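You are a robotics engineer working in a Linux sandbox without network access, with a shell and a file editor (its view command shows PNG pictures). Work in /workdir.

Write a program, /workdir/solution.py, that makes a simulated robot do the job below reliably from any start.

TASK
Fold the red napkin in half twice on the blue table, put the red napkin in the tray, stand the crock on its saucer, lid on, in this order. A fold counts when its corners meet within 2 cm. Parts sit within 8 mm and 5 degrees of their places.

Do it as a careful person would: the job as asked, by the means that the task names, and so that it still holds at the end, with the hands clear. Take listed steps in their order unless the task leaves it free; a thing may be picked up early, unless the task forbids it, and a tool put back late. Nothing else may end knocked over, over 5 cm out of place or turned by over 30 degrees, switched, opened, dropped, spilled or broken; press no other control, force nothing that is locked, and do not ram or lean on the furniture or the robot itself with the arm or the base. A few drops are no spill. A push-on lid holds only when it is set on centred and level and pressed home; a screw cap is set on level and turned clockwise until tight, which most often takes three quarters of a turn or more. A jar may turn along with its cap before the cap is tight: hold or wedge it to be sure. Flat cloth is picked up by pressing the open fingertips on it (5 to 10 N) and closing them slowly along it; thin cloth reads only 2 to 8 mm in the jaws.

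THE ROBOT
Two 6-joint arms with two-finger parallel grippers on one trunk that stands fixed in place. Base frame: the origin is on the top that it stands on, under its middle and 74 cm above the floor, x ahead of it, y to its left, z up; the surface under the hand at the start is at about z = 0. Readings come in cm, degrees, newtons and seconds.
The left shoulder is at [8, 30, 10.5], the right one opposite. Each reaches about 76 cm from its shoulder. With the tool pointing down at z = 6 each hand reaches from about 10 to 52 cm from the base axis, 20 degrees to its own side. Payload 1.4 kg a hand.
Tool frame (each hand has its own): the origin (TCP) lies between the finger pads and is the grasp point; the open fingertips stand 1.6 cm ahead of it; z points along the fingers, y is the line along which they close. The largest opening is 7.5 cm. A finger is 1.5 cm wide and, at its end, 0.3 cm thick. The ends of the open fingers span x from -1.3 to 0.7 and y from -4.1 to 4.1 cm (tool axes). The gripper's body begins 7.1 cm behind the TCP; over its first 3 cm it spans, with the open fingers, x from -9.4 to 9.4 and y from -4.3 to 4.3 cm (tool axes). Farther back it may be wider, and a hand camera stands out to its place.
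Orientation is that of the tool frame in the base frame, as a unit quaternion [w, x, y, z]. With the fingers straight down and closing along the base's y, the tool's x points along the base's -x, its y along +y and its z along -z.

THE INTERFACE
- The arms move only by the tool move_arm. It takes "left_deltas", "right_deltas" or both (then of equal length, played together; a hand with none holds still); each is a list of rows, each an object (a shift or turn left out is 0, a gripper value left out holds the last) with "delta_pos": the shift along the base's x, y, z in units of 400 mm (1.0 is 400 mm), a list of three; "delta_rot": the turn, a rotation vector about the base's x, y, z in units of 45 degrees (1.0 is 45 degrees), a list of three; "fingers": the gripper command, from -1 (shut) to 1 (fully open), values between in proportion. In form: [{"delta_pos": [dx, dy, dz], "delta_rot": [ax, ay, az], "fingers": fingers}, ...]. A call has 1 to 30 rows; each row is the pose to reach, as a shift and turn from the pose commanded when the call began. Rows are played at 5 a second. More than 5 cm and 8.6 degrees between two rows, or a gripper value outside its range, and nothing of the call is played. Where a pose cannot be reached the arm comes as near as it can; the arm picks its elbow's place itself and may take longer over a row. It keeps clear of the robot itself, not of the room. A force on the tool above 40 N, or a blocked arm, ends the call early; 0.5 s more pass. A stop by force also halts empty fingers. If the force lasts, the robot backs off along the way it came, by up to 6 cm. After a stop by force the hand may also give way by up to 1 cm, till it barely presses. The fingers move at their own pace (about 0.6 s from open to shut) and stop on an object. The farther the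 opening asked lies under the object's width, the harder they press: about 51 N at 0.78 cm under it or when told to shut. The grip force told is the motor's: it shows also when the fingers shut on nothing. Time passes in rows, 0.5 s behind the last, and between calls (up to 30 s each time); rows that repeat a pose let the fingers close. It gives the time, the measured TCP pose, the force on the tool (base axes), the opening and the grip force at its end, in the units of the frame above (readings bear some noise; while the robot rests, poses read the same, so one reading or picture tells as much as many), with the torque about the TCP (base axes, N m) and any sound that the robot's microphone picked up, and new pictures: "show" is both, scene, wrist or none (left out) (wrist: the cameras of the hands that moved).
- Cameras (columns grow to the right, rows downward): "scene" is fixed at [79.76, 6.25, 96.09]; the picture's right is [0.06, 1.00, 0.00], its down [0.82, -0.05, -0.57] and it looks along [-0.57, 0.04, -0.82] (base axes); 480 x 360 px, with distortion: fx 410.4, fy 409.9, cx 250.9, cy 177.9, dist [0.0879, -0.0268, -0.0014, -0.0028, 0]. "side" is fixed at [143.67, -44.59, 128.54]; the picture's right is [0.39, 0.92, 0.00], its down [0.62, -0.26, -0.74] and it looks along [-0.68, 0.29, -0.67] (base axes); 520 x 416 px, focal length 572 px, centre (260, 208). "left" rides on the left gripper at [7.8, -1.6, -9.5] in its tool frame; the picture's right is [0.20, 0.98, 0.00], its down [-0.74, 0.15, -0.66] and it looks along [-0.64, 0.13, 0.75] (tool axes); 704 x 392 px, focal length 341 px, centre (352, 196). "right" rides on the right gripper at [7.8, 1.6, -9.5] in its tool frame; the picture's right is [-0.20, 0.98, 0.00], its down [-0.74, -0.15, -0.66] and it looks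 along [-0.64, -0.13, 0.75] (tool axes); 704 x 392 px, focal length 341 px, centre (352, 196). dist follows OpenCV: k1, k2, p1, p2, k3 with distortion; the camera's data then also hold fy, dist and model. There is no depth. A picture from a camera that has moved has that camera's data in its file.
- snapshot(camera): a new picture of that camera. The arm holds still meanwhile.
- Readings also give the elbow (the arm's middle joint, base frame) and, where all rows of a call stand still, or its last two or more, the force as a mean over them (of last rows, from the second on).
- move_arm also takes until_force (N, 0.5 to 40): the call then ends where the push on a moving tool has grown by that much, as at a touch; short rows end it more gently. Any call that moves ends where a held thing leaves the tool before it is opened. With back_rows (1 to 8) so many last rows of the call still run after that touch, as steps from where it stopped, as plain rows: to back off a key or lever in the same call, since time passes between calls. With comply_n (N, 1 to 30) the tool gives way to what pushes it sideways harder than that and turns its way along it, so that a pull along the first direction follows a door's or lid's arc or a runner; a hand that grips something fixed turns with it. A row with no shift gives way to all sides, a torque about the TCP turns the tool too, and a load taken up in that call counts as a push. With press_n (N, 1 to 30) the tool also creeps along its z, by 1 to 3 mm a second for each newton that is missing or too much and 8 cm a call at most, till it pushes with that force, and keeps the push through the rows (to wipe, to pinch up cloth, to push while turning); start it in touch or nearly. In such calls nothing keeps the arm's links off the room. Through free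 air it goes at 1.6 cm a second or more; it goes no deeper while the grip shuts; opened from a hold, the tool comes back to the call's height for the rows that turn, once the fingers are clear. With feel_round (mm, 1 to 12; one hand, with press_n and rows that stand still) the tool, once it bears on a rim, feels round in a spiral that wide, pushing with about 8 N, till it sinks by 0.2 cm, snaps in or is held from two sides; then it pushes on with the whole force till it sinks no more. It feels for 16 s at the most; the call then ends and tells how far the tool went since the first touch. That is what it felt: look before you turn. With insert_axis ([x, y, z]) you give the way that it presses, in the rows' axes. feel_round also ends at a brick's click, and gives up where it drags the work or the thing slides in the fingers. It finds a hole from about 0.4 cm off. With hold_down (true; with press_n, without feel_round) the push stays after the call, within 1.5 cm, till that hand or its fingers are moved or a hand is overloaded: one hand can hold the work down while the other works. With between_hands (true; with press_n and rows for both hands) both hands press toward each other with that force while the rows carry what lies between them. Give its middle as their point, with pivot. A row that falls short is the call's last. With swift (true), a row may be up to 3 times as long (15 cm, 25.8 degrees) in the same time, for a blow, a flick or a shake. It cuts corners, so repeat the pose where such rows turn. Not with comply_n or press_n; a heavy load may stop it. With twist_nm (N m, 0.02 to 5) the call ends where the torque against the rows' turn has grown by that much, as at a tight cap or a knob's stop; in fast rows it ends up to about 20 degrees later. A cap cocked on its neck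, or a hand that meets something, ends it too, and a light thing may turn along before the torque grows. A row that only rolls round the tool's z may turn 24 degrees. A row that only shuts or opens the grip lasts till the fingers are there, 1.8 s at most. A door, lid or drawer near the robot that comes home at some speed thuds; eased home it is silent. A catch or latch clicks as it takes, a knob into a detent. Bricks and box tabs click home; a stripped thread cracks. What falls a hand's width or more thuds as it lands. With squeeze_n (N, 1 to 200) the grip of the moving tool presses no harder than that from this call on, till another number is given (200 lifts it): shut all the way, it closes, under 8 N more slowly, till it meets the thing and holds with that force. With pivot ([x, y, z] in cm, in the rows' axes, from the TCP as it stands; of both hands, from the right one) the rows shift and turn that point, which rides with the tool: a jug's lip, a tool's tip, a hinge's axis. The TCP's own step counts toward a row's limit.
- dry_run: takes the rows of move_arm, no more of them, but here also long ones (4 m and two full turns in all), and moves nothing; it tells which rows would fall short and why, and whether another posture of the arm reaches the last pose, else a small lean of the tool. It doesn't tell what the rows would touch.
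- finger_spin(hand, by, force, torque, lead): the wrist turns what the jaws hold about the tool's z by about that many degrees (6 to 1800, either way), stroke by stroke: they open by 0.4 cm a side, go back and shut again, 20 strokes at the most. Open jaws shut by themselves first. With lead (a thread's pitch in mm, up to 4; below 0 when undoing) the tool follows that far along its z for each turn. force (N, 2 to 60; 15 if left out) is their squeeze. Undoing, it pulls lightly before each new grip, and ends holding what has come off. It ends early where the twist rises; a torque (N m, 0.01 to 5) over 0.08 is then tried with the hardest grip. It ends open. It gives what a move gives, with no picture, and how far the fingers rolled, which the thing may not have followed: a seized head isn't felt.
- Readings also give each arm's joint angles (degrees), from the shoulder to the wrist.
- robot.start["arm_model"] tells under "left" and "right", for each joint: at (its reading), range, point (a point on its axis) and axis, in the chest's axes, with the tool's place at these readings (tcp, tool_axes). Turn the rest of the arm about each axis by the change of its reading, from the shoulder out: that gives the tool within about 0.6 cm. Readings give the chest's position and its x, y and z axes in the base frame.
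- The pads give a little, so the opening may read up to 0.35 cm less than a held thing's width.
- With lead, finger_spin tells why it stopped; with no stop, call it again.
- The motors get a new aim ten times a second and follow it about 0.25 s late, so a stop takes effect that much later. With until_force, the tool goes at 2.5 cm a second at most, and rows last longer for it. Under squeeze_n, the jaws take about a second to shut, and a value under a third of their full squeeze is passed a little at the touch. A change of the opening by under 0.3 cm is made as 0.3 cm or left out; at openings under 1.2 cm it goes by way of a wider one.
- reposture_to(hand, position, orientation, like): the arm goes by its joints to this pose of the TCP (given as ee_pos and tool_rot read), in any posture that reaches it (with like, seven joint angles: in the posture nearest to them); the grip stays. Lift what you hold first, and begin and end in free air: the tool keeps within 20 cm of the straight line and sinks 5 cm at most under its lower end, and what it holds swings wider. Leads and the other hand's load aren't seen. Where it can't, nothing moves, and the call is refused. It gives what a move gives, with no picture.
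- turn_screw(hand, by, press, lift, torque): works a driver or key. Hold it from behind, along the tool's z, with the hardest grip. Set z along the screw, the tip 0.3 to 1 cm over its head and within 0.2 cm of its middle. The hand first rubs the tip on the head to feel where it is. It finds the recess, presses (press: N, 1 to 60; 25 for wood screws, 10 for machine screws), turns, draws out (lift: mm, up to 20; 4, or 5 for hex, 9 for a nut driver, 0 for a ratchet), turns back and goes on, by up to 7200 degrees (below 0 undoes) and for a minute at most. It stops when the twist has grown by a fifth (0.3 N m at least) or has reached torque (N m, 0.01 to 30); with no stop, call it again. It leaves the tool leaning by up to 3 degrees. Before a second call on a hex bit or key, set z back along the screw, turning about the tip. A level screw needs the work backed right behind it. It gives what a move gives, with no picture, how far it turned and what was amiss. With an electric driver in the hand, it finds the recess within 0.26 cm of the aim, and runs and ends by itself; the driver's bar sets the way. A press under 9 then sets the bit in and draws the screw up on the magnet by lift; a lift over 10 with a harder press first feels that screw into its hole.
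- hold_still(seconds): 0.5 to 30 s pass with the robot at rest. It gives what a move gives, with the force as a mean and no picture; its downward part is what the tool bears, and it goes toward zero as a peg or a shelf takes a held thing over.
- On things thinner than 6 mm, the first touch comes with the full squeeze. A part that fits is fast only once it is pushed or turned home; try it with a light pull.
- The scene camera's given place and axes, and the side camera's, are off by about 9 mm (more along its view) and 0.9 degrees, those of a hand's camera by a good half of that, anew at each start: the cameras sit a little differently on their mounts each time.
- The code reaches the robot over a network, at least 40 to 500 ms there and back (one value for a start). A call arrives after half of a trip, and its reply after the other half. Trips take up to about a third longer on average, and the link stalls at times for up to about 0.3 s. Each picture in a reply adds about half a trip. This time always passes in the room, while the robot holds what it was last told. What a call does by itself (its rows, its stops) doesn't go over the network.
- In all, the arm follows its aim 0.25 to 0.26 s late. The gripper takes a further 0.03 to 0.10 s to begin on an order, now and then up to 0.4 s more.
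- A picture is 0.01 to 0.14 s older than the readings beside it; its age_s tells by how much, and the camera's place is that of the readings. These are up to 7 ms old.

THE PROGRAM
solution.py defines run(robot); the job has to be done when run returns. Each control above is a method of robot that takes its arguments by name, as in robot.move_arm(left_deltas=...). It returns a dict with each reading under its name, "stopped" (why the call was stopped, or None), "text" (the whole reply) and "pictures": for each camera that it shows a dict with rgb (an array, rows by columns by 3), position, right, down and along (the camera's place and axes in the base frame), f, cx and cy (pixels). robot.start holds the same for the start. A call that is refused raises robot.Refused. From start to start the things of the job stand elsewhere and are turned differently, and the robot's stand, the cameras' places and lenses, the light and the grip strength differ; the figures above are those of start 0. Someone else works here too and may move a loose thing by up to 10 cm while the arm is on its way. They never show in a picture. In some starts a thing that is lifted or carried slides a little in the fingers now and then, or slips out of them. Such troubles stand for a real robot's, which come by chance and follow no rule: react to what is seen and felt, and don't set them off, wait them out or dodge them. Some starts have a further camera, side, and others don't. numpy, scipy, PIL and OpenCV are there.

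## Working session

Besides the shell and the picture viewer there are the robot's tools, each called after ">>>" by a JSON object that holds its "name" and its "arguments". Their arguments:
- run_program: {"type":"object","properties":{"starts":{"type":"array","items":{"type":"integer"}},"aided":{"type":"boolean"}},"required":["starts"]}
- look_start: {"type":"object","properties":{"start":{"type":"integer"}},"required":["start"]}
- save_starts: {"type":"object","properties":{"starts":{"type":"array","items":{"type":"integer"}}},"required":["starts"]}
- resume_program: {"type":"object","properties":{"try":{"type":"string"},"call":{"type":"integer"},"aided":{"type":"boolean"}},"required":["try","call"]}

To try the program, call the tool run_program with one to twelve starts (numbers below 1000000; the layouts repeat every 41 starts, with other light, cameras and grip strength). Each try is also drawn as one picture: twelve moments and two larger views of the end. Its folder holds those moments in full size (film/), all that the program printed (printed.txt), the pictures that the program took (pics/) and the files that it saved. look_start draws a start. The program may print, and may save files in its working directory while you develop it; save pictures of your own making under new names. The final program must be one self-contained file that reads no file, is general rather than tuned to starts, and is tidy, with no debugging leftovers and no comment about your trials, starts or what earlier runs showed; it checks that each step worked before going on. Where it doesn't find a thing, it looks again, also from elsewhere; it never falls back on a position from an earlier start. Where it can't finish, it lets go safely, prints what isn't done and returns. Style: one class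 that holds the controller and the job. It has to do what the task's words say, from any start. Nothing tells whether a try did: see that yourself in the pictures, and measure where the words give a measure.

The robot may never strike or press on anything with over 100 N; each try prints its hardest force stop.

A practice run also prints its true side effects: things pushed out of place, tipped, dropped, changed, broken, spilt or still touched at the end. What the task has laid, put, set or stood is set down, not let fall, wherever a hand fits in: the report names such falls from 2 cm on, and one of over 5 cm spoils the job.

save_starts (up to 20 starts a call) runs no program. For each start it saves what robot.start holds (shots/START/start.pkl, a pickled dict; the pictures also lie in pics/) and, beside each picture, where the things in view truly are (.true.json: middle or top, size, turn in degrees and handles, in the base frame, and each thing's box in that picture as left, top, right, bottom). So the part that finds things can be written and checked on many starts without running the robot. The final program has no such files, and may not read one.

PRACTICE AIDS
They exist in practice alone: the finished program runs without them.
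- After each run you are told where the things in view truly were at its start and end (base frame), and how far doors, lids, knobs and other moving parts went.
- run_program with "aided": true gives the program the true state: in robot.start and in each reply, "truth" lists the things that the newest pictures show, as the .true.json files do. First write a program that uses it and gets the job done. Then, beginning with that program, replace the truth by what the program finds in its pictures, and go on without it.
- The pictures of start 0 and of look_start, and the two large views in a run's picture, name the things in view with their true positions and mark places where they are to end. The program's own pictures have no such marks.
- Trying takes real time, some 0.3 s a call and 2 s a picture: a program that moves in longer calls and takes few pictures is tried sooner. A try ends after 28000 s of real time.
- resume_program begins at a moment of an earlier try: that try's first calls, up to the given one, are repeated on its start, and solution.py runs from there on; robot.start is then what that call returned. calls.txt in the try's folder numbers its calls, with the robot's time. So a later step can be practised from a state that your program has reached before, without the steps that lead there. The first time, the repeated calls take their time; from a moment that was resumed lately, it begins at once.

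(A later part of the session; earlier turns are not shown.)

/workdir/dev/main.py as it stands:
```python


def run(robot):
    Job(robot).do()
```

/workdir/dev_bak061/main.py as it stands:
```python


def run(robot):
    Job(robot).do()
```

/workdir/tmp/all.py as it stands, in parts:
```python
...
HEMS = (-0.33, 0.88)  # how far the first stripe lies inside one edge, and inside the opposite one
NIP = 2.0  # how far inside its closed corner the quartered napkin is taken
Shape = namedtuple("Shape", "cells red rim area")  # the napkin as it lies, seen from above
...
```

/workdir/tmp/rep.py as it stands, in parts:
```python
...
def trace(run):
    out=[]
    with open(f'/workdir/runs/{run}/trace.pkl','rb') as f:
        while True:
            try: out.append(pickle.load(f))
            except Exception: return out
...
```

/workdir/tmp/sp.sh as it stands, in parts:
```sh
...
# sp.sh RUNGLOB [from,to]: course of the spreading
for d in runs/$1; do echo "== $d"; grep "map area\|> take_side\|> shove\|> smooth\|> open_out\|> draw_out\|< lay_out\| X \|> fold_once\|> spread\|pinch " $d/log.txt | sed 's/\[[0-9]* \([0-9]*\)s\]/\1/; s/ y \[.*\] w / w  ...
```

View /workdir/tmp/m.png

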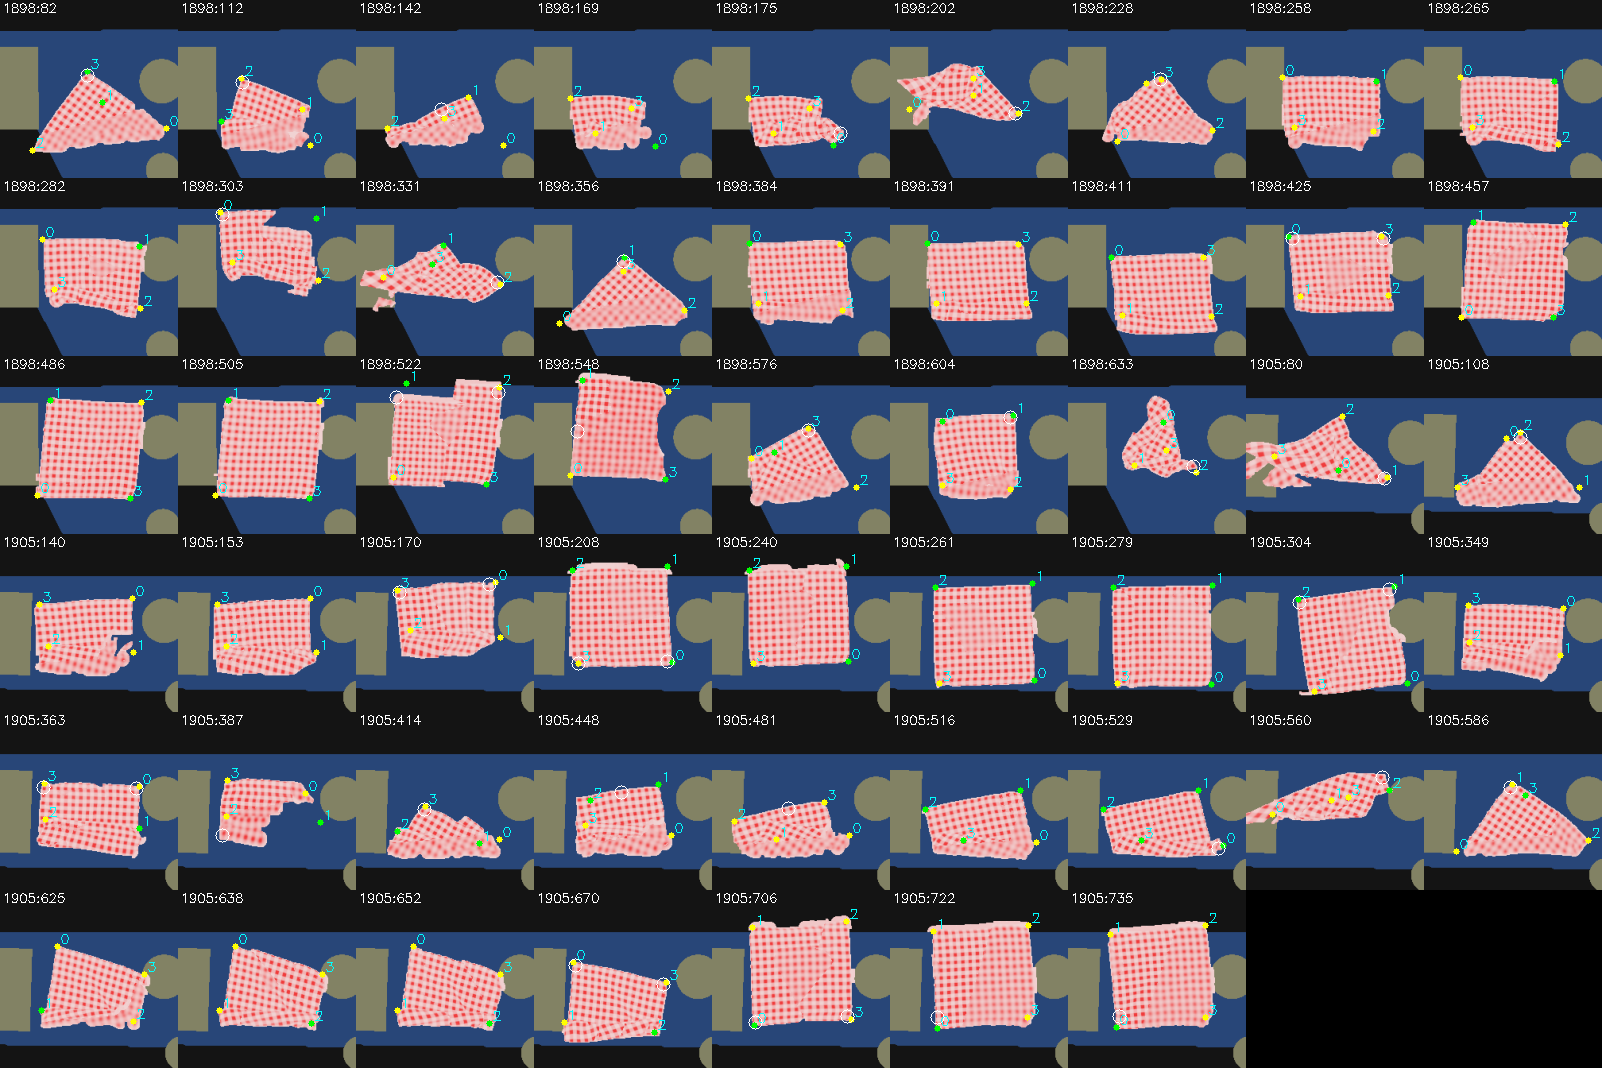

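```bash
cd /workdir; f(){ awk -v a=$2 -v b=$3 '{t=$2+0} t>=a && t<=b' runs/061_start$1/log.txt | grep -v "let_go\| < \|nap held" | sed 's/  */ /g; s/\([0-9]\.[0-9]\)[0-9]/\1/g; s/ sides [0-9.]* [0-9.]* | .*//; s/box \[.*\]\] sides/s/; s/ y \[.*\] w / w /; s/hand out of reach, approached as far as the arm can://' | cut -c1-${4:-170}; }; echo 1887; f 1887 390 420; f 1887 546 578; echo 1893; f 1893 283 318;  f 1893 394 436; f 1893 546 565
```

```text
1887
[237 394s] map area 991 s [31.6 31.8 30.9 31.6] blunt [0.8 0.3 0.2 1.1] ragged 0.6
[237 394s] nap [[46.1, -14.3, 0.7], [15.6, -12.9, 0.3], [14.2, -43.6, 1.1], [44.7, -44.8, 0.1]] 0.9 1.1
[237 394s] > fold_once [[46.8, -13.6], [15.2, -12.2], [14.4, -44.0], [45.2, -45.2]] {l:([16.0, -13.3] [0.7, -0.7]) r:([15.0, -43.1] [0.7, 0.7])}
[240 399s] > take_side {l:([16.0, -13.3] [0.7, -0.7]) r:([15.0, -43.1] [0.7, 0.7])}
[246 415s] pinch left [16.0, -13.3] at [ 17.5 -14.2 1.3] op 4.0 w 0.1 corner 1 at 2.1
[246 415s] pinch right [15.0, -43.1] at [ 17.0 -42.9 0.2] op 4.0 w 0.1 corner 2 at 1.4
[247 415s] followed [[-0.8, 0.3], [-0.9, 0.4]]
[248 417s] X fold_once the napkin slipped out of the fingers
[248 417s] > put_down
[323 546s] map area 969 s [31.2 31.2 31.0 31.6 ] blunt [0.4 0.5 1.1 0.9] ragged 0.8
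[323 546s] nap [[15.7, -12.0, 0.7], [45.1, -7.6, 1.6], [50.6, -37.5, 0.2], [21.0, -40.9, 2.0]] 0.9 2.0
[323 546s] > fold_once [[46.2, -6.4], [15.3, -11.2], [20.3, -42.0], [51.0, -37.7]] {l:([16.7, -11.8] [0.8, -0.6]) r:([21.6, -40.4] [0.5, 0.9])}
[325 549s] > take_side {l:([16.7, -11.8] [0.8, -0.6]) r:([21.6, -40.4] [0.5, 0.9])}
[330 557s] ! move_arm ['stopped in row 2 (right hand): the held thing left the tool; the commanded pose is now the measured one']
[331 560s] pinch left [16.7, -11.8] at [ 18.4 -12.4 1.2] op 4.0 w 0.0 corner 0 at 4.7
[331 560s] pinch right [21.6, -40.4] at [ 22.8 -38.9 0.1] op 4.0 w 0.2 corner 3 at 2.2
[337 566s] WATCH {'lid': array([ 9.0, -48.5, -0. ])}
[337 566s] map area 1000 s [31.4 32.6 31.3 31.4] blunt [1.2 0.9 0.6 0.5] ragged 1.2
[337 566s] nap [[14.3, -12.5, 0.1], [43.4, -8.1, 1.5], [49.5, -38.2, 0.2], [21.2, -39.8, 5.0]] 0.9 5.0
[342 576s] pinch left [15.2, -13.4] at [ 17.0 -14.0 1.4] op 4.0 w 0.1 corner 0 at 1.7
[342 576s] X fold_once the napkin was not taken by its corners
[342 576s] > put_down
1893
[174 283s] map area 989 s [31.5 32.0 31.5 30.7] blunt [0.4 0.5 0.4 1.0] ragged 1.1
[174 283s] nap [[52.7, 31.0, 0.7], [52.5, 2.2, 1.4], [21.7, -0.6, 0.1], [21.5, 30.9, 0.2]] 0.9 1.5
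[174 283s] > fold_once [[52.7, 31.3], [21.2, 31.3], [21.2, -0.8], [52.7, 0.6]] {r:([22.3, 0.1] [0.7, 0.8]) l:([22.3, 30.2] [0.7, -0.7])}
[176 287s] > take_side {r:([22.3, 0.1] [0.7, 0.8]) l:([22.3, 30.2] [0.7, -0.7])}
[182 301s] ! move_arm ['stopped in row 2 (right hand): the held thing left the tool; the commanded pose is now the measured one']
[182 303s] pinch right [22.3, 0.1] at [23.4 1.6 0.3] op 4.0 w 0.0 corner 2 at 1.8
[182 303s] pinch left [22.3, 30.2] at [23.7 28.7 0.1] op 4.0 w 0.1 corner 3 at 0.7
[188 308s] map area 948 s [29.6 32.6 29.6 31.3] blunt [1.0 1.3 0.9 0.7] ragged 1.6
[188 308s] nap [[51.1, 31.8, 0.7], [51.0, 3.0, 1.4], [20.9, 0.3, 0.1], [22.0, 29.4, 2.5]] 0.9 3.6
[194 316s] pinch right [21.1, 1.2] at [22.2 2.7 0.3] op 4.0 w 0.1 corner 2 at 0.4
[194 316s] X fold_once the napkin was not taken by its corners
[194 316s] > put_down
[245 394s] map area 967 s [31.5 32.0 30.9 30.0] blunt [0.5 0.6 0.1 0.6] ragged 0.8
[245 394s] nap [[47.0, 32.5, 1.2], [48.4, 4.8, 1.3], [17.8, 0.4, 0.1], [15.7, 31.6, 0.6]] 0.9 1.5
[245 394s] > fold_once [[47.1, 33.3], [15.6, 32.1], [17.5, 0.1], [48.3, 3.2]] {r:([18.1, 1.0] [0.6, 0.8]) l:([16.3, 30.9] [0.8, -0.6])}
[247 396s] > take_side {r:([18.1, 1.0] [0.6, 0.8]) l:([16.3, 30.9] [0.8, -0.6])}
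[253 407s] pinch right [18.1, 1.0] at [19.5 2.4 0.4] op 4.0 w 0.1 corner 2 at 0.6
[253 407s] pinch left [16.3, 30.9] at [18.4 31.1 0.7] op 4.0 w 0.0 corner 3 at 1.5
[259 412s] map area 912 s [31.2 30. 32.0 31.3] blunt [0.7 1.3 0.9 3.2] ragged 6.4
[259 412s] nap [[44.2, 32.8, 1.1], [46.3, 4.1, 1.3], [18.0, 0.9, 0.9], [13.7, 29.0, 0.6]] 0.9 1.7
[264 420s] pinch left [16.4, 29.5] at [18.4 29.3 0.8] op 4.0 w 0.0 corner 3 at 5.0
[270 425s] map area 912 s [31.5 31.3 30.9 31.0] blunt [0.7 1.4 1.0 3.1] ragged 5.6
[270 425s] nap [[44.2, 32.8, 1.1], [46.3, 4.1, 1.3], [18.0, 0.9, 1.0], [13.7, 29.0, 0.6]] 0.9 1.8
[275 434s] pinch left [16.7, 29.2] at [19.3 28.6 0.4] op 5.0 w 0.1 corner 3 at 3.3
[275 434s] X fold_once the napkin was not taken by its corners
[275 434s] > put_down
[351 546s] map area 987 s [32.0 31.7 31.1 31.1] blunt [0.6 1.0 0.8 1.2] ragged 0.9
[351 546s] nap [[46.0, 32.7, 0.7], [50.0, 4.0, 1.2], [20.4, -2.8, 0.1], [15.7, 27.2, 0.9]] 0.9 1.6
[351 546s] > fold_once [[46.3, 33.5], [14.7, 28.3], [20.0, -3.0], [50.6, 2.6]] {r:([21.0, -1.5] [0.5, 0.8]) l:([16.3, 27.1] [0.8, -0.6])}
[354 550s] > take_side {r:([21.0, -1.5] [0.5, 0.8]) l:([16.3, 27.1] [0.8, -0.6])}
[360 560s] pinch right [21.0, -1.5] at [22.1 0.2 0.3] op 4.0 w 0.1 corner 2 at 1.2
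[360 560s] pinch left [16.3, 27.1] at [18.3 26.4 0.6] op 4.0 w 0.1 corner 3 at 1.6
[361 560s] followed [[-2.0, -0.1], [-1.0, 0.0]]
[362 563s] X fold_once the napkin slipped out of the fingers
[362 563s] > put_down
```

```bash
cd /workdir; for s in 1878 1887 1892 1903 1906 1912 1915 1918 1893; do echo "== $s"; grep " P \|followed" runs/061_start$s/log.txt | sed 's/\[[0-9]* \([0-9]*\)s\]/\1/; s/  */ /g; s/ P / /; s/\[ /[/g; s/ \]/]/g; s/doubled/d/; s/quartered/q/; s/ragged/r/; s/sides/s/; s/ top [0-9.]*$//' | cut -c1-125; done
```

```text
== 1878
312 followed [[-1.1, -0.2], [-1.4, -0.5]]
315 followed [[-0.9, -0.1], [-1.7, -0.5]]
323 d folded 1.9 [1.1 0.7 1.5 0.1] [-0.1 0.7 0.5 0.1]
346 d mapped 1.8 [1. 0.8 1.3 0.1] [-0.2 0.7 0.4 0.1]
374 d mapped 0.9 [0.4 -0.1 0.9 0.1] [-0.3 0.4 0.3 0.1]
374 misfit 0 0.27 top [0.32 0.02] s [16. 31.8 15.9 31.4] r 0.4
374 misfit 3 0.44 top [-0.06 0.55] s [16. 31.8 15.9 31.4] r 0.4
389 followed [[-0.1, 0.9], [0.0, 1.1]]
391 followed [[-0.1, 0.9], [-0.1, 0.9]]
397 q unstroked 8.5 [-0.2 0.5 0.2] [6.2 3.1 1.7] [5. 4. 5.7] A z 0.1
409 q unstroked 5.4 [-0.2 0.5 0.1] [3.5 2.8 2.1] [1.9 2.9 4.1] A z 0.1
423 q mapped 4.2 [-0. 0.5 0.] [3. 1. 1.7] [2. 3. 2.2] A z 0.1
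423 misfit 0 inf top None s [15.8 15.3 17.1 14.6] r 1.5
423 q unstroked 4.2 [-0. 0.5 0.] [3. 1. 1.7] [2. 3. 2.2] A z 0.1
436 q mapped 4.6 [-0.2 0.6 0.] [-1.1 4.3 1.3] [0.8 3. 2.2] A z 0.1
436 misfit 0 3.43 top [1.05 3.13] s [16.3 13.7 16.4 19.1] r 2.1
436 q unstroked 4.6 [-0.2 0.6 0.] [-1.1 4.3 1.3] [0.8 3. 2.2] A z 0.1
439 q mapped 4.6 [-0.1 0.6 0.] [-0.4 4.4 1.3] [1.2 2.8 2.2] A z 0.1
439 misfit 0 3.85 top [-0.21 2.9] s [15.6 17. 16.3 17.] r 3.1
653 followed [[-0.9, -0.1], [-1.1, -0.1]]
656 followed [[-0.9, -0.1], [-1.0, -0.1]]
664 d folded 0.9 [0.3 -0.7 0.6 0.1] [0.2 0.4 0.7 0.7]
687 d mapped 0.6 [0.4 -0.4 0.3 0.1] [0.2 0.4 0.7 0.7]
716 d mapped 0.6 [0.3 -0.5 0.1 0.1] [0.2 0.3 0.6 0.5]
716 misfit 0 0.35 top [0.31 -0.13] s [15.7 32.4 16.1 30.5] r 0.4
716 misfit 3 0.59 top [-0.06 0.38] s [15.7 32.4 16.1 30.5] r 0.4
730 followed [[0.0, -0.1], [0.0, 0.0]]
732 followed None
740 q unstroked 3.1 [0.2 0.3 0.1] [1.3 -1. 0.4] [2.3 0.3 2.1] A z 0.1
750 q unstroked 3.1 [0.1 0.3 0.1] [1.3 -1. 0.4] [2.3 0.3 2.] A z 0.1
768 q mapped 2.5 [0.1 0.3 0.1] [1.2 -1. 0.3] [1.7 -0.2 1.8] A z 0.1
768 misfit 0 1.14 top [1.3 0.15] s [16.3 15.9 16.8 15.8] r 0.7
787 tray pinched 2.7 [0.2 0.4 0.1] [1.4 -0.8 0.7] [2. 0.1 1.8] A z 0.1
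803 tray mapped 2.7 [0.3 0.5 0.1] [1.5 -0.1 0.4] [2.1 0.5 1.6] A z 0.7
803 misfit 0 1.63 top [1.79 0.56] s [15.7 14.7 14.2 16.4] r 0.4
== 1887
415 followed [[-0.8, 0.3], [-0.9, 0.4]]
688 followed [[-1.1, -0.1], [-2.0, -0.4]]
692 followed [[-1.1, -0.1], [-2.0, -0.4]]
709 d folded 2.7 [1.6 0.7 1. 1.5] [-0. 0.6 2.8 0.2]
734 d mapped 3.0 [2. 1.3 0.9 1.5] [0. 0.8 3. 0.1]
766 d mapped 3.6 [2.5 2.5 0.7 1.1] [-1. -0.2 0.1 0.1]
766 misfit 0 4.57 top [2.46 4.18] s [11.6 30.8 16.9 31.4] r 0.8
766 misfit 3 1.84 top [0.14 0.35] s [11.6 30.8 16.9 31.4] r 0.8
790 d mapped 3.9 [2.6 2.7 0.3 1.2] [-1.1 -0.2 0.1 0.1]
790 misfit 0 inf top None s [13.6 31.4 16.2 30.8] r 2.4
790 misfit 3 0.71 top [0.09 0.09] s [13.6 31.4 16.2 30.8] r 2.4
810 d mapped 3.9 [2.7 2.7 0.4 1.2] [-1.1 -0.2 0.1 0.1]
810 misfit 0 3.76 top [2.22 3.37] s [12.2 31.8 16.8 30.7] r 1.3
810 misfit 3 1.57 top [0.28 0.3] s [12.2 31.8 16.8 30.7] r 1.3
== 1892
272 followed [[-1.2, 0.5], [-1.2, 0.5]]
275 followed [[-0.9, 0.5], [-1.3, 0.6]]
284 d folded 1.8 [0.6 1. 1.3 0.] [-0.3 0.8 0.4 0.1]
296 d mapped 1.8 [0.6 1. 1.3 0.] [-0.3 0.8 0.4 0.1]
335 d mapped 1.9 [-0.4 -0.4 0.9 -0.9] [-0.3 0.7 0.1 0.1]
335 misfit 0 2.68 top [-0.06 1.83] s [17.5 32.2 15.7 30.4] r 1.5
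335 misfit 3 0.19 top [0.37 0.11] s [17.5 32.2 15.7 30.4] r 1.5
366 d mapped 1.8 [-0.4 -0.8 -0.2 -1.7] [-0.2 0.6 0.1 0.1]
366 misfit 0 2.27 top [0.32 1.35] s [17.2 32.2 15.9 31.] r 1.5
366 misfit 3 0.48 top [-0.14 0.53] s [17.2 32.2 15.9 31.] r 1.5
379 d mapped 1.8 [-0.4 -0.8 -0.2 -1.7] [-0.2 0.6 0.1 0.1]
379 misfit 0 3.71 top [1.81 1.68] s [17.9 31.5 15.6 32.3] r 1.3
379 misfit 3 0.14 top [0.11 0.09] s [17.9 31.5 15.6 32.3] r 1.3
== 1903
332 followed [[-1.3, -0.1], [-1.3, -0.1]]
335 followed [[-1.3, -0.1], [-1.3, -0.1]]
343 d folded 4.0 [0.9 3.7 1.5 0.1] [-0.4 -0.1 0.3 0.2]
365 d mapped 4.3 [0.5 4.1 1.3 0.1] [0. 1.6 0.4 0.7]
395 d mapped 3.7 [0.2 3.5 1.2 0.1] [0. 1.4 0.3 0.7]
395 misfit 0 2.96 top [0.34 2.64] s [17.6 31.9 16. 30.4] r 0.8
395 misfit 3 1.81 top [0.1 2.01] s [17.6 31.9 16. 30.4] r 0.8
411 d mapped 3.6 [0.1 3.5 1.1 0.1] [0. 1.4 0.4 0.7]
411 misfit 0 1.93 top [0.03 2.13] s [16.6 32.1 16.9 29.4] r 1.5
411 misfit 3 1.82 top [0.39 1.17] s [16.6 32.1 16.9 29.4] r 1.5
436 d mapped 3.6 [0.3 3.3 1.4 0.1] [0.2 1.4 0.3 0.7]
436 misfit 0 2.51 top [0.45 2.7] s [17.3 31.5 15.9 29.7] r 0.9
436 misfit 3 0.69 top [0.21 0.89] s [17.3 31.5 15.9 29.7] r 0.9
== 1906
481 followed [[-2.1, -0.6], [-1.6, -0.5]]
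484 followed [[-2.6, -0.8], [-1.0, -0.9]]
493 d folded 3.1 [2.6 -1.7 1.3 1.] [-0.6 1.4 1. 0.1]
508 d mapped 3.1 [2.6 -1.7 1.3 1.] [-0.6 1.4 1. 0.1]
548 d mapped 2.8 [2. -1.9 1.1 0.5] [-0.6 0.8 0.5 0.1]
548 misfit 0 1.28 top [1.38 -0.31] s [15.6 32.5 16.4 30.9] r 1.2
548 misfit 3 0.90 top [0.24 0.14] s [15.6 32.5 16.4 30.9] r 1.2
564 followed [[0.0, -0.1], [-0.1, 0.2]]
567 followed [[0.0, -0.1], [-0.1, 0.1]]
577 q unstroked 4.2 [-0.8 1. 0.1] [-0.3 1.2 0.2] [0.4 3.6 2.1] A z 0.1
586 q unstroked 2.9 [-0.8 1. 0.] [0. 0.3 0.1] [-0.3 2.8 0.8] A z 0.1
597 q mapped 2.5 [-0.8 1. 0.1] [0.1 0.2 0.1] [-0.3 2.4 0.7] A z 0.1
597 misfit 0 2.73 top [0.91 2.5] s [15.7 15.9 15.9 16.5] r 0.5
621 tray pinched 2.2 [-1. 1. 0.1] [0.4 -0. 0.] [-0.1 2. 0.6] A z 0.1
646 tray mapped 2.2 [-1.1 0.6 0.2] [0.7 -0.6 0.] [0.1 1.1 0.6] A z 0.7
646 misfit 0 2.65 top [2.06 2.09] s [16.2 13.8 13.7 17.3] r 1.1
== 1912
702 followed [[-1.3, -0.2], [-1.2, 0.0]]
705 followed [[-1.3, -0.2], [-1.2, 0.1]]
713 d folded 2.1 [0.6 -0.4 1.5 0.1] [0.2 1.8 1.2 0.1]
732 d mapped 2.1 [0.6 -0.3 1.5 0.1] [0.1 1.8 1.2 0.1]
757 d mapped 1.6 [0.7 -0.6 0.9 0.1] [-0.8 1. 1. 0.1]
757 misfit 0 1.49 top [1.22 -0.89] s [15.9 31.9 15.5 31.4] r 0.9
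757 misfit 3 0.54 top [-0.12 0.62] s [15.9 31.9 15.5 31.4] r 0.9
776 d mapped 1.5 [0.8 -0.8 0.6 0.1] [-0.6 0.9 1.1 0.1]
776 misfit 0 0.89 top [0.5 -0.63] s [15.8 31.8 15.8 31.8] r 0.6
776 misfit 3 0.47 top [0.01 0.63] s [15.8 31.8 15.8 31.8] r 0.6
788 followed [[0.0, 1.3], [-0.1, 1.2]]
790 followed [[0.0, 1.3], [-0.1, 1.2]]
797 q unstroked 14.0 [-0.4 0.9 1.] [1. -1. 0.] [9.5 10.2 0.3] A z 0.1
804 q unstroked 15.1 [-0.4 1. 1.] [1. -0.9 0.] [10.3 11.1 0.4] A z 0.1
818 q mapped 15.2 [-0.3 1. 1.] [0.9 -1.1 0.] [11.1 10.3 0.4] A z 0.1
818 misfit 0 1.32 top [1.33 0.88] s [16.1 15.8 15.9 15.7] r 0.5
836 tray pinched 14.6 [-0.4 1. 1.] [1.2 -0.9 0.] [10.6 9.2 4.] A z 0.1
850 tray mapped 16.1 [-0.9 2.2 1.] [0.9 1. 0.2] [11. 11.4 2.6] A z 0.7
850 misfit 0 3.18 top [2.42 2.47] s [16.5 12.8 14. 17.4] r 0.9
862 tray mapped 16.1 [-0.8 2.3 1.] [0.9 0.9 0.1] [11.4 11.2 2.1] A z 0.7
862 misfit 0 3.07 top [2.46 2.28] s [16.4 13.4 14.5 17.1] r 0.9
872 tray mapped 16.0 [-0.7 2.3 1.] [0.9 0.8 0.3] [11.4 11.1 1.9] A z 0.7
872 misfit 0 2.78 top [2. 2.32] s [16.3 13.7 15. 16.6] r 0.8
== 1915
258 followed [[1.6, 0.1], [1.6, 0.1]]
262 followed [[1.6, 0.1], [1.6, 0.1]]
270 d folded 0.8 [0.4 0.1 0.7 0.8] [-0.7 0.3 0.4 0.1]
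294 d mapped 0.8 [0.4 0.1 0.7 0.8] [-0.8 0.3 0.3 0.1]
322 d mapped 0.7 [0.4 -0.1 0.4 0.4] [-0.7 0.2 0.1 0.1]
322 misfit 0 0.71 top [0.54 0.1] s [16.2 31.9 15.9 31.] r 1.8
322 misfit 3 0.27 top [0.17 -0.07] s [16.2 31.9 15.9 31.] r 1.8
342 d mapped 0.7 [0.3 -0.2 0.4 0.3] [-0.7 0.2 0.1 0.1]
342 misfit 0 0.37 top [0.35 -0.14] s [15.9 32. 15.4 32.1] r 0.3
342 misfit 3 0.34 top [0.2 -0.14] s [15.9 32. 15.4 32.1] r 0.3
357 followed None
359 followed None
366 q unstroked 1.3 [-0.7 0.2 0.] [-0.8 -0.2 1.] [-0.4 -0.3 1.1] A z 0.1
374 q unstroked 1.3 [-0.7 0.2 0.] [-0.9 -0.3 0.9] [-0.5 -0.3 1.] A z 0.1
388 q mapped 1.2 [-0.7 0.3 0.] [-0.9 -0.3 0.6] [-0.6 -0.4 0.9] A z 0.1
388 misfit 0 0.76 top [0.31 0.23] s [16.3 15.7 16.3 15.8] r 0.3
406 tray mapped 1.2 [-0.7 0.2 0.] [-0.8 -0.3 0.6] [-0.5 -0.5 0.9] A z 0.1
424 tray pinched 1.1 [-0.7 0.2 0.] [-0.6 -0.4 0.6] [-0.2 -0.5 0.8] A z 0.1
439 tray mapped 1.5 [-0.4 0.3 0.] [0.1 -0.1 0.7] [0.7 -0.4 0.9] A z 0.7
439 misfit 0 1.78 top [1.96 0.33] s [16.3 13.9 14. 16.6] r 0.6
== 1918
772 followed [[-1.7, -0.4], [-1.7, -0.4]]
775 followed [[-1.9, -0.5], [-1.9, -0.5]]
783 d folded 2.3 [-0.5 0.1 0.8 0.1] [1.7 -0.4 1.5 0.1]
792 d mapped 2.3 [-0.5 0.1 0.8 0.1] [1.7 -0.4 1.5 0.1]
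823 d mapped 1.2 [-0.6 0.4 0.4 0.1] [1.1 -0.4 0.4 0.1]
823 misfit 0 0.34 top [-0.01 -0.06] s [15.8 32.5 15.9 30.1] r 0.7
823 misfit 3 0.18 top [0.07 0.18] s [15.8 32.5 15.9 30.1] r 0.7
843 d mapped 1.0 [-0.5 0.4 0.5 0.1] [1. 0.1 0.3 0.1]
843 misfit 0 0.67 top [-0.39 -0.11] s [15.5 32.1 15.6 29.8] r 0.5
843 misfit 3 0.43 top [-0.08 -0.12] s [15.5 32.1 15.6 29.8] r 0.5
856 followed [[-0.1, 0.6], [-0.2, 0.9]]
858 followed [[-0.1, 0.6], [-0.2, 0.9]]
865 q unstroked 23.3 [1.1 -0.4 0.2] [0.8 -0.3 1.3] [23. 3.3 0.5] A z 0.1
873 q unstroked 23.1 [1. -0.1 0.2] [0.8 -0. 1.4] [22.8 3.3 1.] A z 0.1
887 q mapped 23.0 [0.6 -0.7 0.3] [0.6 -0.5 1.6] [22.7 3.4 0.7] A z 0.1
887 misfit 0 1.10 top [0.59 1.23] s [15.1 27.7 16.9 20.7] r 5.8
== 1893
560 followed [[-2.0, -0.1], [-1.0, 0.0]]
896 followed [[-1.8, -0.2], [-1.7, -0.2]]
898 followed [[-1.5, -0.1], [-1.9, -0.1]]
```

```bash
cd /workdir; for d in runs/05[6-9]_* runs/06[01]_*; do awk -v d=${d##*/} '/> fold_again/{f=1} f&&/pinch /{p=$0; sub(/.*pinch /,"",p); sub(/ at \[.*\] op/," op",p); sub(/ y \[[^]]*\]/,"",p)} f&&/unstroked/{u=$0; sub(/.*unstroked/,"",u); sub(/A z.*/,"",u); print d, p, u; f=0} /X fold_again.*pinched/{print d, p, "MISS"; f=0}' $d/log.txt; done | sed 's/  */ /g; s/_start/ /; s/\[ /[/g; s/ \]/]/g' | cut -c1-170; ls runs/061_start1912/pics | awk -F_ '$1>545 && $1<590' | tr '\n' ' '; grep -n "" runs/061_start1912/log.txt | sed -n '/> fold_again/,/> to_tray/p' | cut -c1-200 | head -20
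```

```text
060 1846 right [41.4, -14.9] op 6.0 z [0.0, -0.0, -1.0] w 0.4 corner 1 at 6.1 1.8 [-0.1 0.1 0.] [-1.6 -0.7 0.4] [-0.6 -0.5 1.3] 
060 1849 right [27.7, 7.2] op 6.0 z [0.0, -0.0, -1.0] w 0.27 corner 0 at 4.1 9.1 [0.4 -0.3 0.] [-3.2 0.3 0.7] [4.2 4.3 3.9] 
060 1868 left [34.6, 21.8] op 6.0 z [-0.0, -0.0, -1.0] w 0.22 corner 0 at 5.3 3.5 [0. -0.3 0.1] [-2.9 1.3 1.3] [-0.5 2.3 0.2] 
060 1871 right [31.9, 4.4] op 6.0 z [-0.0, -0.0, -1.0] w 0.68 corner 1 at 7.2 1.7 [-0.7 0.2 0.] [-1.3 0.2 1.1] [-0.5 -0.3 0.8] 
060 1874 right [37.8, 0.9] op 6.0 z [-0.0, -0.0, -1.0] w 0.27 corner 1 at 6.1 2.3 [0.3 -0.3 0.1] [-1. 0.8 1.6] [0.6 0.7 1.8] 
061 1878 left [28.3, 21.9] op 6.0 z [0.0, -0.0, -1.0] w 0.31 corner 1 at 4.9 8.5 [-0.2 0.5 0.2] [6.2 3.1 1.7] [5. 4. 5.7] 
061 1878 left [29.4, 23.0] op 6.0 z [-0.0, -0.0, -1.0] w 0.42 corner 3 at 6.0 3.1 [0.2 0.3 0.1] [1.3 -1. 0.4] [2.3 0.3 2.1] 
061 1906 left [38.2, 32.3] op 6.0 z [0.0, -0.0, -1.0] w 0.26 corner 0 at 4.2 4.2 [-0.8 1. 0.1] [-0.3 1.2 0.2] [0.4 3.6 2.1] 
061 1912 right [31.8, 6.3] op 6.0 z [-0.0, -0.0, -1.0] w 0.76 corner 3 at 5.6 14.0 [-0.4 0.9 1.] [1. -1. 0.] [9.5 10.2 0.3] 
061 1915 right [28.8, 4.0] op 6.0 z [0.0, -0.0, -1.0] w 0.32 corner 0 at 6.9 1.3 [-0.7 0.2 0.] [-0.8 -0.2 1.] [-0.4 -0.3 1.1] 
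061 1918 right [32.6, -6.1] op 6.0 z [-0.0, -0.0, -1.0] w 0.18 corner 2 at 5.9 23.3 [1.1 -0.4 0.2] [0.8 -0.3 1.3] [23. 3.3 0.5] 
546_right.json 546_right.png 560_right.json 560_right.png 561_scene.json 561_scene.png 563_left.json 563_left.png 565_right.json 565_right.png 575_right.json 575_right.png 576_scene.json 576_scene.png 578_right.json 578_right.png 580_left.json 580_left.png 582_scene.json 582_scene.png 211:[544 776s] > fold_again [[39.7, 7.6], [24.0, 8.1], [24.0, -23.8], [39.7, -24.2]] [0.9, 0.9, -0.3, -0.3]
212:[553 788s]  pinch right [31.8, 6.3] at [31.66  3.52  0.46] op 6.0 y [0.0, 1.0, -0.0] z [-0.0, -0.0, -1.0] w 0.76 corner 3 at 5.6
213:[554 788s]  followed [[0.0, 1.3], [-0.1, 1.2]]
214:[556 790s]  followed [[0.0, 1.3], [-0.1, 1.2]]
215:[559 794s]  let_go {'right': '[32.2, -18.6, 2.1]'}
216:[559 794s]     nap held [[40.1, -22.5, 0.1], [39.2, -23.0, 1.0], [40.3, -19.8, 4.8], [30.4, -13.2, 1.3]] 0.27 4.8 sides 1.4 12.4 | 5.1 13.5 diag 5.4 13.2
217:[563 797s]  P quartered unstroked 14.0 [-0.4  0.9  1. ] [ 1. -1.  0.] [ 9.5 10.2  0.3] A z 0.1 top 2.5
218:[563 797s]  > smooth (([31.8, -21.7] [0.0, 1.0]))
219:[570 804s]  P quartered unstroked 15.1 [-0.4  1.   1. ] [ 1.  -0.9  0. ] [10.3 11.1  0.4] A z 0.1 top 2.1
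220:[570 804s]  > smooth (([39.7, -22.9] [-0.7, 0.7]))
221:[581 818s]  map area 252 box [[39.0, -8.2], [23.1, -8.9], [23.9, -24.7], [40.0, -23.9]] sides [15.87 15.79 16.13 15.74] blunt [0.2  0.48 0.36 1.05] ragged 0.51
222:[581 818s]     nap  [[39.5, -23.7, 0.1], [38.5, -24.1, 1.1], [40.5, -22.7, 0.1], [28.6, -13.2, 0.5]] 0.27 2.1 sides 1.5 15.2 | 2.6 15.1 diag 1.4 14.7
223:[581 818s]  P quartered mapped 15.2 [-0.3  1.   1. ] [ 0.9 -1.1  0. ] [11.1 10.3  0.4] A z 0.1 top 2.1
224:[581 818s]  P  misfit 0 1.32 top [1.33 0.88] sides [16.1 15.8 15.9 15.7] ragged 0.5
225:[581 818s] < fold_again ([[40.0, -23.9], [23.9, -24.7], [23.1, -8.9], [39.0, -8.2]] [0.9, -0.3])
226:[581 818s] > to_tray [[40.0, -23.9], [23.9, -24.7], [23.1, -8.9], [39.0, -8.2]] [0.9, -0.3]
```

```bash
cd /workdir; for r in 1912:553:565 1918:558:575 1878:272:285 1878:508:520; do IFS=: read s a b <<<$r; ls runs/061_start$s/pics | grep scene.png | awk -F_ '{printf "%s ",$1}' | tr ' ' '\n' | awk -v a=$a -v b=$b 'NR>0{printf "%s ",$1}' | tail -c 150; echo; done; python3 - <<'EOF'
import pickle,glob,sys
sys.argv=['x']
exec(open('/workdir/tmp/rep.py').read())
def files(run):
    tr=[t for t in trace(run) if t[0]=='view']; F={n:iter(sorted(glob.glob(f'/workdir/runs/{run}/pics/*_{n}.png'),key=lambda f:int(f.split('/')[-1].split('_')[0]))[-sum(t[2]==n for t in tr):]) for n in ('left','right','scene','side')}
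    return [(t,next(F[t[2]])) for t in tr]
for run in ('061_start1912','061_start1878'):
    L=files(run); print(len(L),len(glob.glob(f'/workdir/runs/{run}/pics/*.png')))
EOF
```

```text
4 247 266 286 304 312 329 349 367 386 404 410 427 450 467 475 496 512 518 525 527 534 544 561 576 582 590 592 599 606 615 628 636 645 654 657 663 676 
8 164 185 209 227 248 267 273 291 314 333 341 355 366 383 401 425 441 453 472 485 505 524 528 535 537 544 547 570 586 590 598 600 607 614 623 628 634 
0 296 305 307 313 322 332 335 346 347 350 353 359 374 394 413 419 441 456 475 481 489 491 498 509 531 538 545 547 554 562 572 586 593 604 612 633 641 
0 296 305 307 313 322 332 335 346 347 350 353 359 374 394 413 419 441 456 475 481 489 491 498 509 531 538 545 547 554 562 572 586 593 604 612 633 641 
131 131
157 157
```

```bash
cd /workdir; ls dev; wc -l dev/p*.py dev/main.py; cat dev/build.sh; cat tmp/v.sh
```

```text
a_core.py
b_exp.py
build.sh
dev_tail.py
main.py
p1_geom.py
p2_vision.py
p3_cloth.py
p4_base.py
p5_spread.py
p6_fold.py
p7_crock.py
p8_job.py
res.py
x1.py
x10.py
x11.py
x12.py
x13.py
x14.py
x15.py
x16.py
x17.py
x18.py
x19.py
x2.py
x20.py
x21.py
x22.py
x23.py
x24.py
x25.py
x26.py
x27.py
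x28.py
x29.py
x3.py
x30.py
x31.py
x32.py
x33.py
x34.py
x35.py
x36.py
x4.py
x5.py
x6.py
x7.py
x8.py
x9.py
xh.py
xv.py
   135 dev/p1_geom.py
   245 dev/p2_vision.py
   242 dev/p3_cloth.py
   410 dev/p4_base.py
   489 dev/p5_spread.py
   200 dev/p6_fold.py
   155 dev/p7_crock.py
    37 dev/p8_job.py
     4 dev/main.py
  1917 total
#!/bin/bash
# build.sh [experiment file]: without an argument the final program
cd /workdir/dev
if [ -z "$1" ]; then cat p[0-9]*.py main.py > ../solution.py; else cat p[0-9]*.py dev_tail.py res.py xh.py "$1" > ../solution.py; fi
python3 -m py_compile ../solution.py && date
cd /tmp && python3 -c "import sys; sys.path.insert(0,'/workdir'); import solution; print('import ok')"
#!/bin/bash
cd /workdir; cp dev/$1 dev/xv.py; echo "$2" >> dev/xv.py; dev/build.sh xv.py
```

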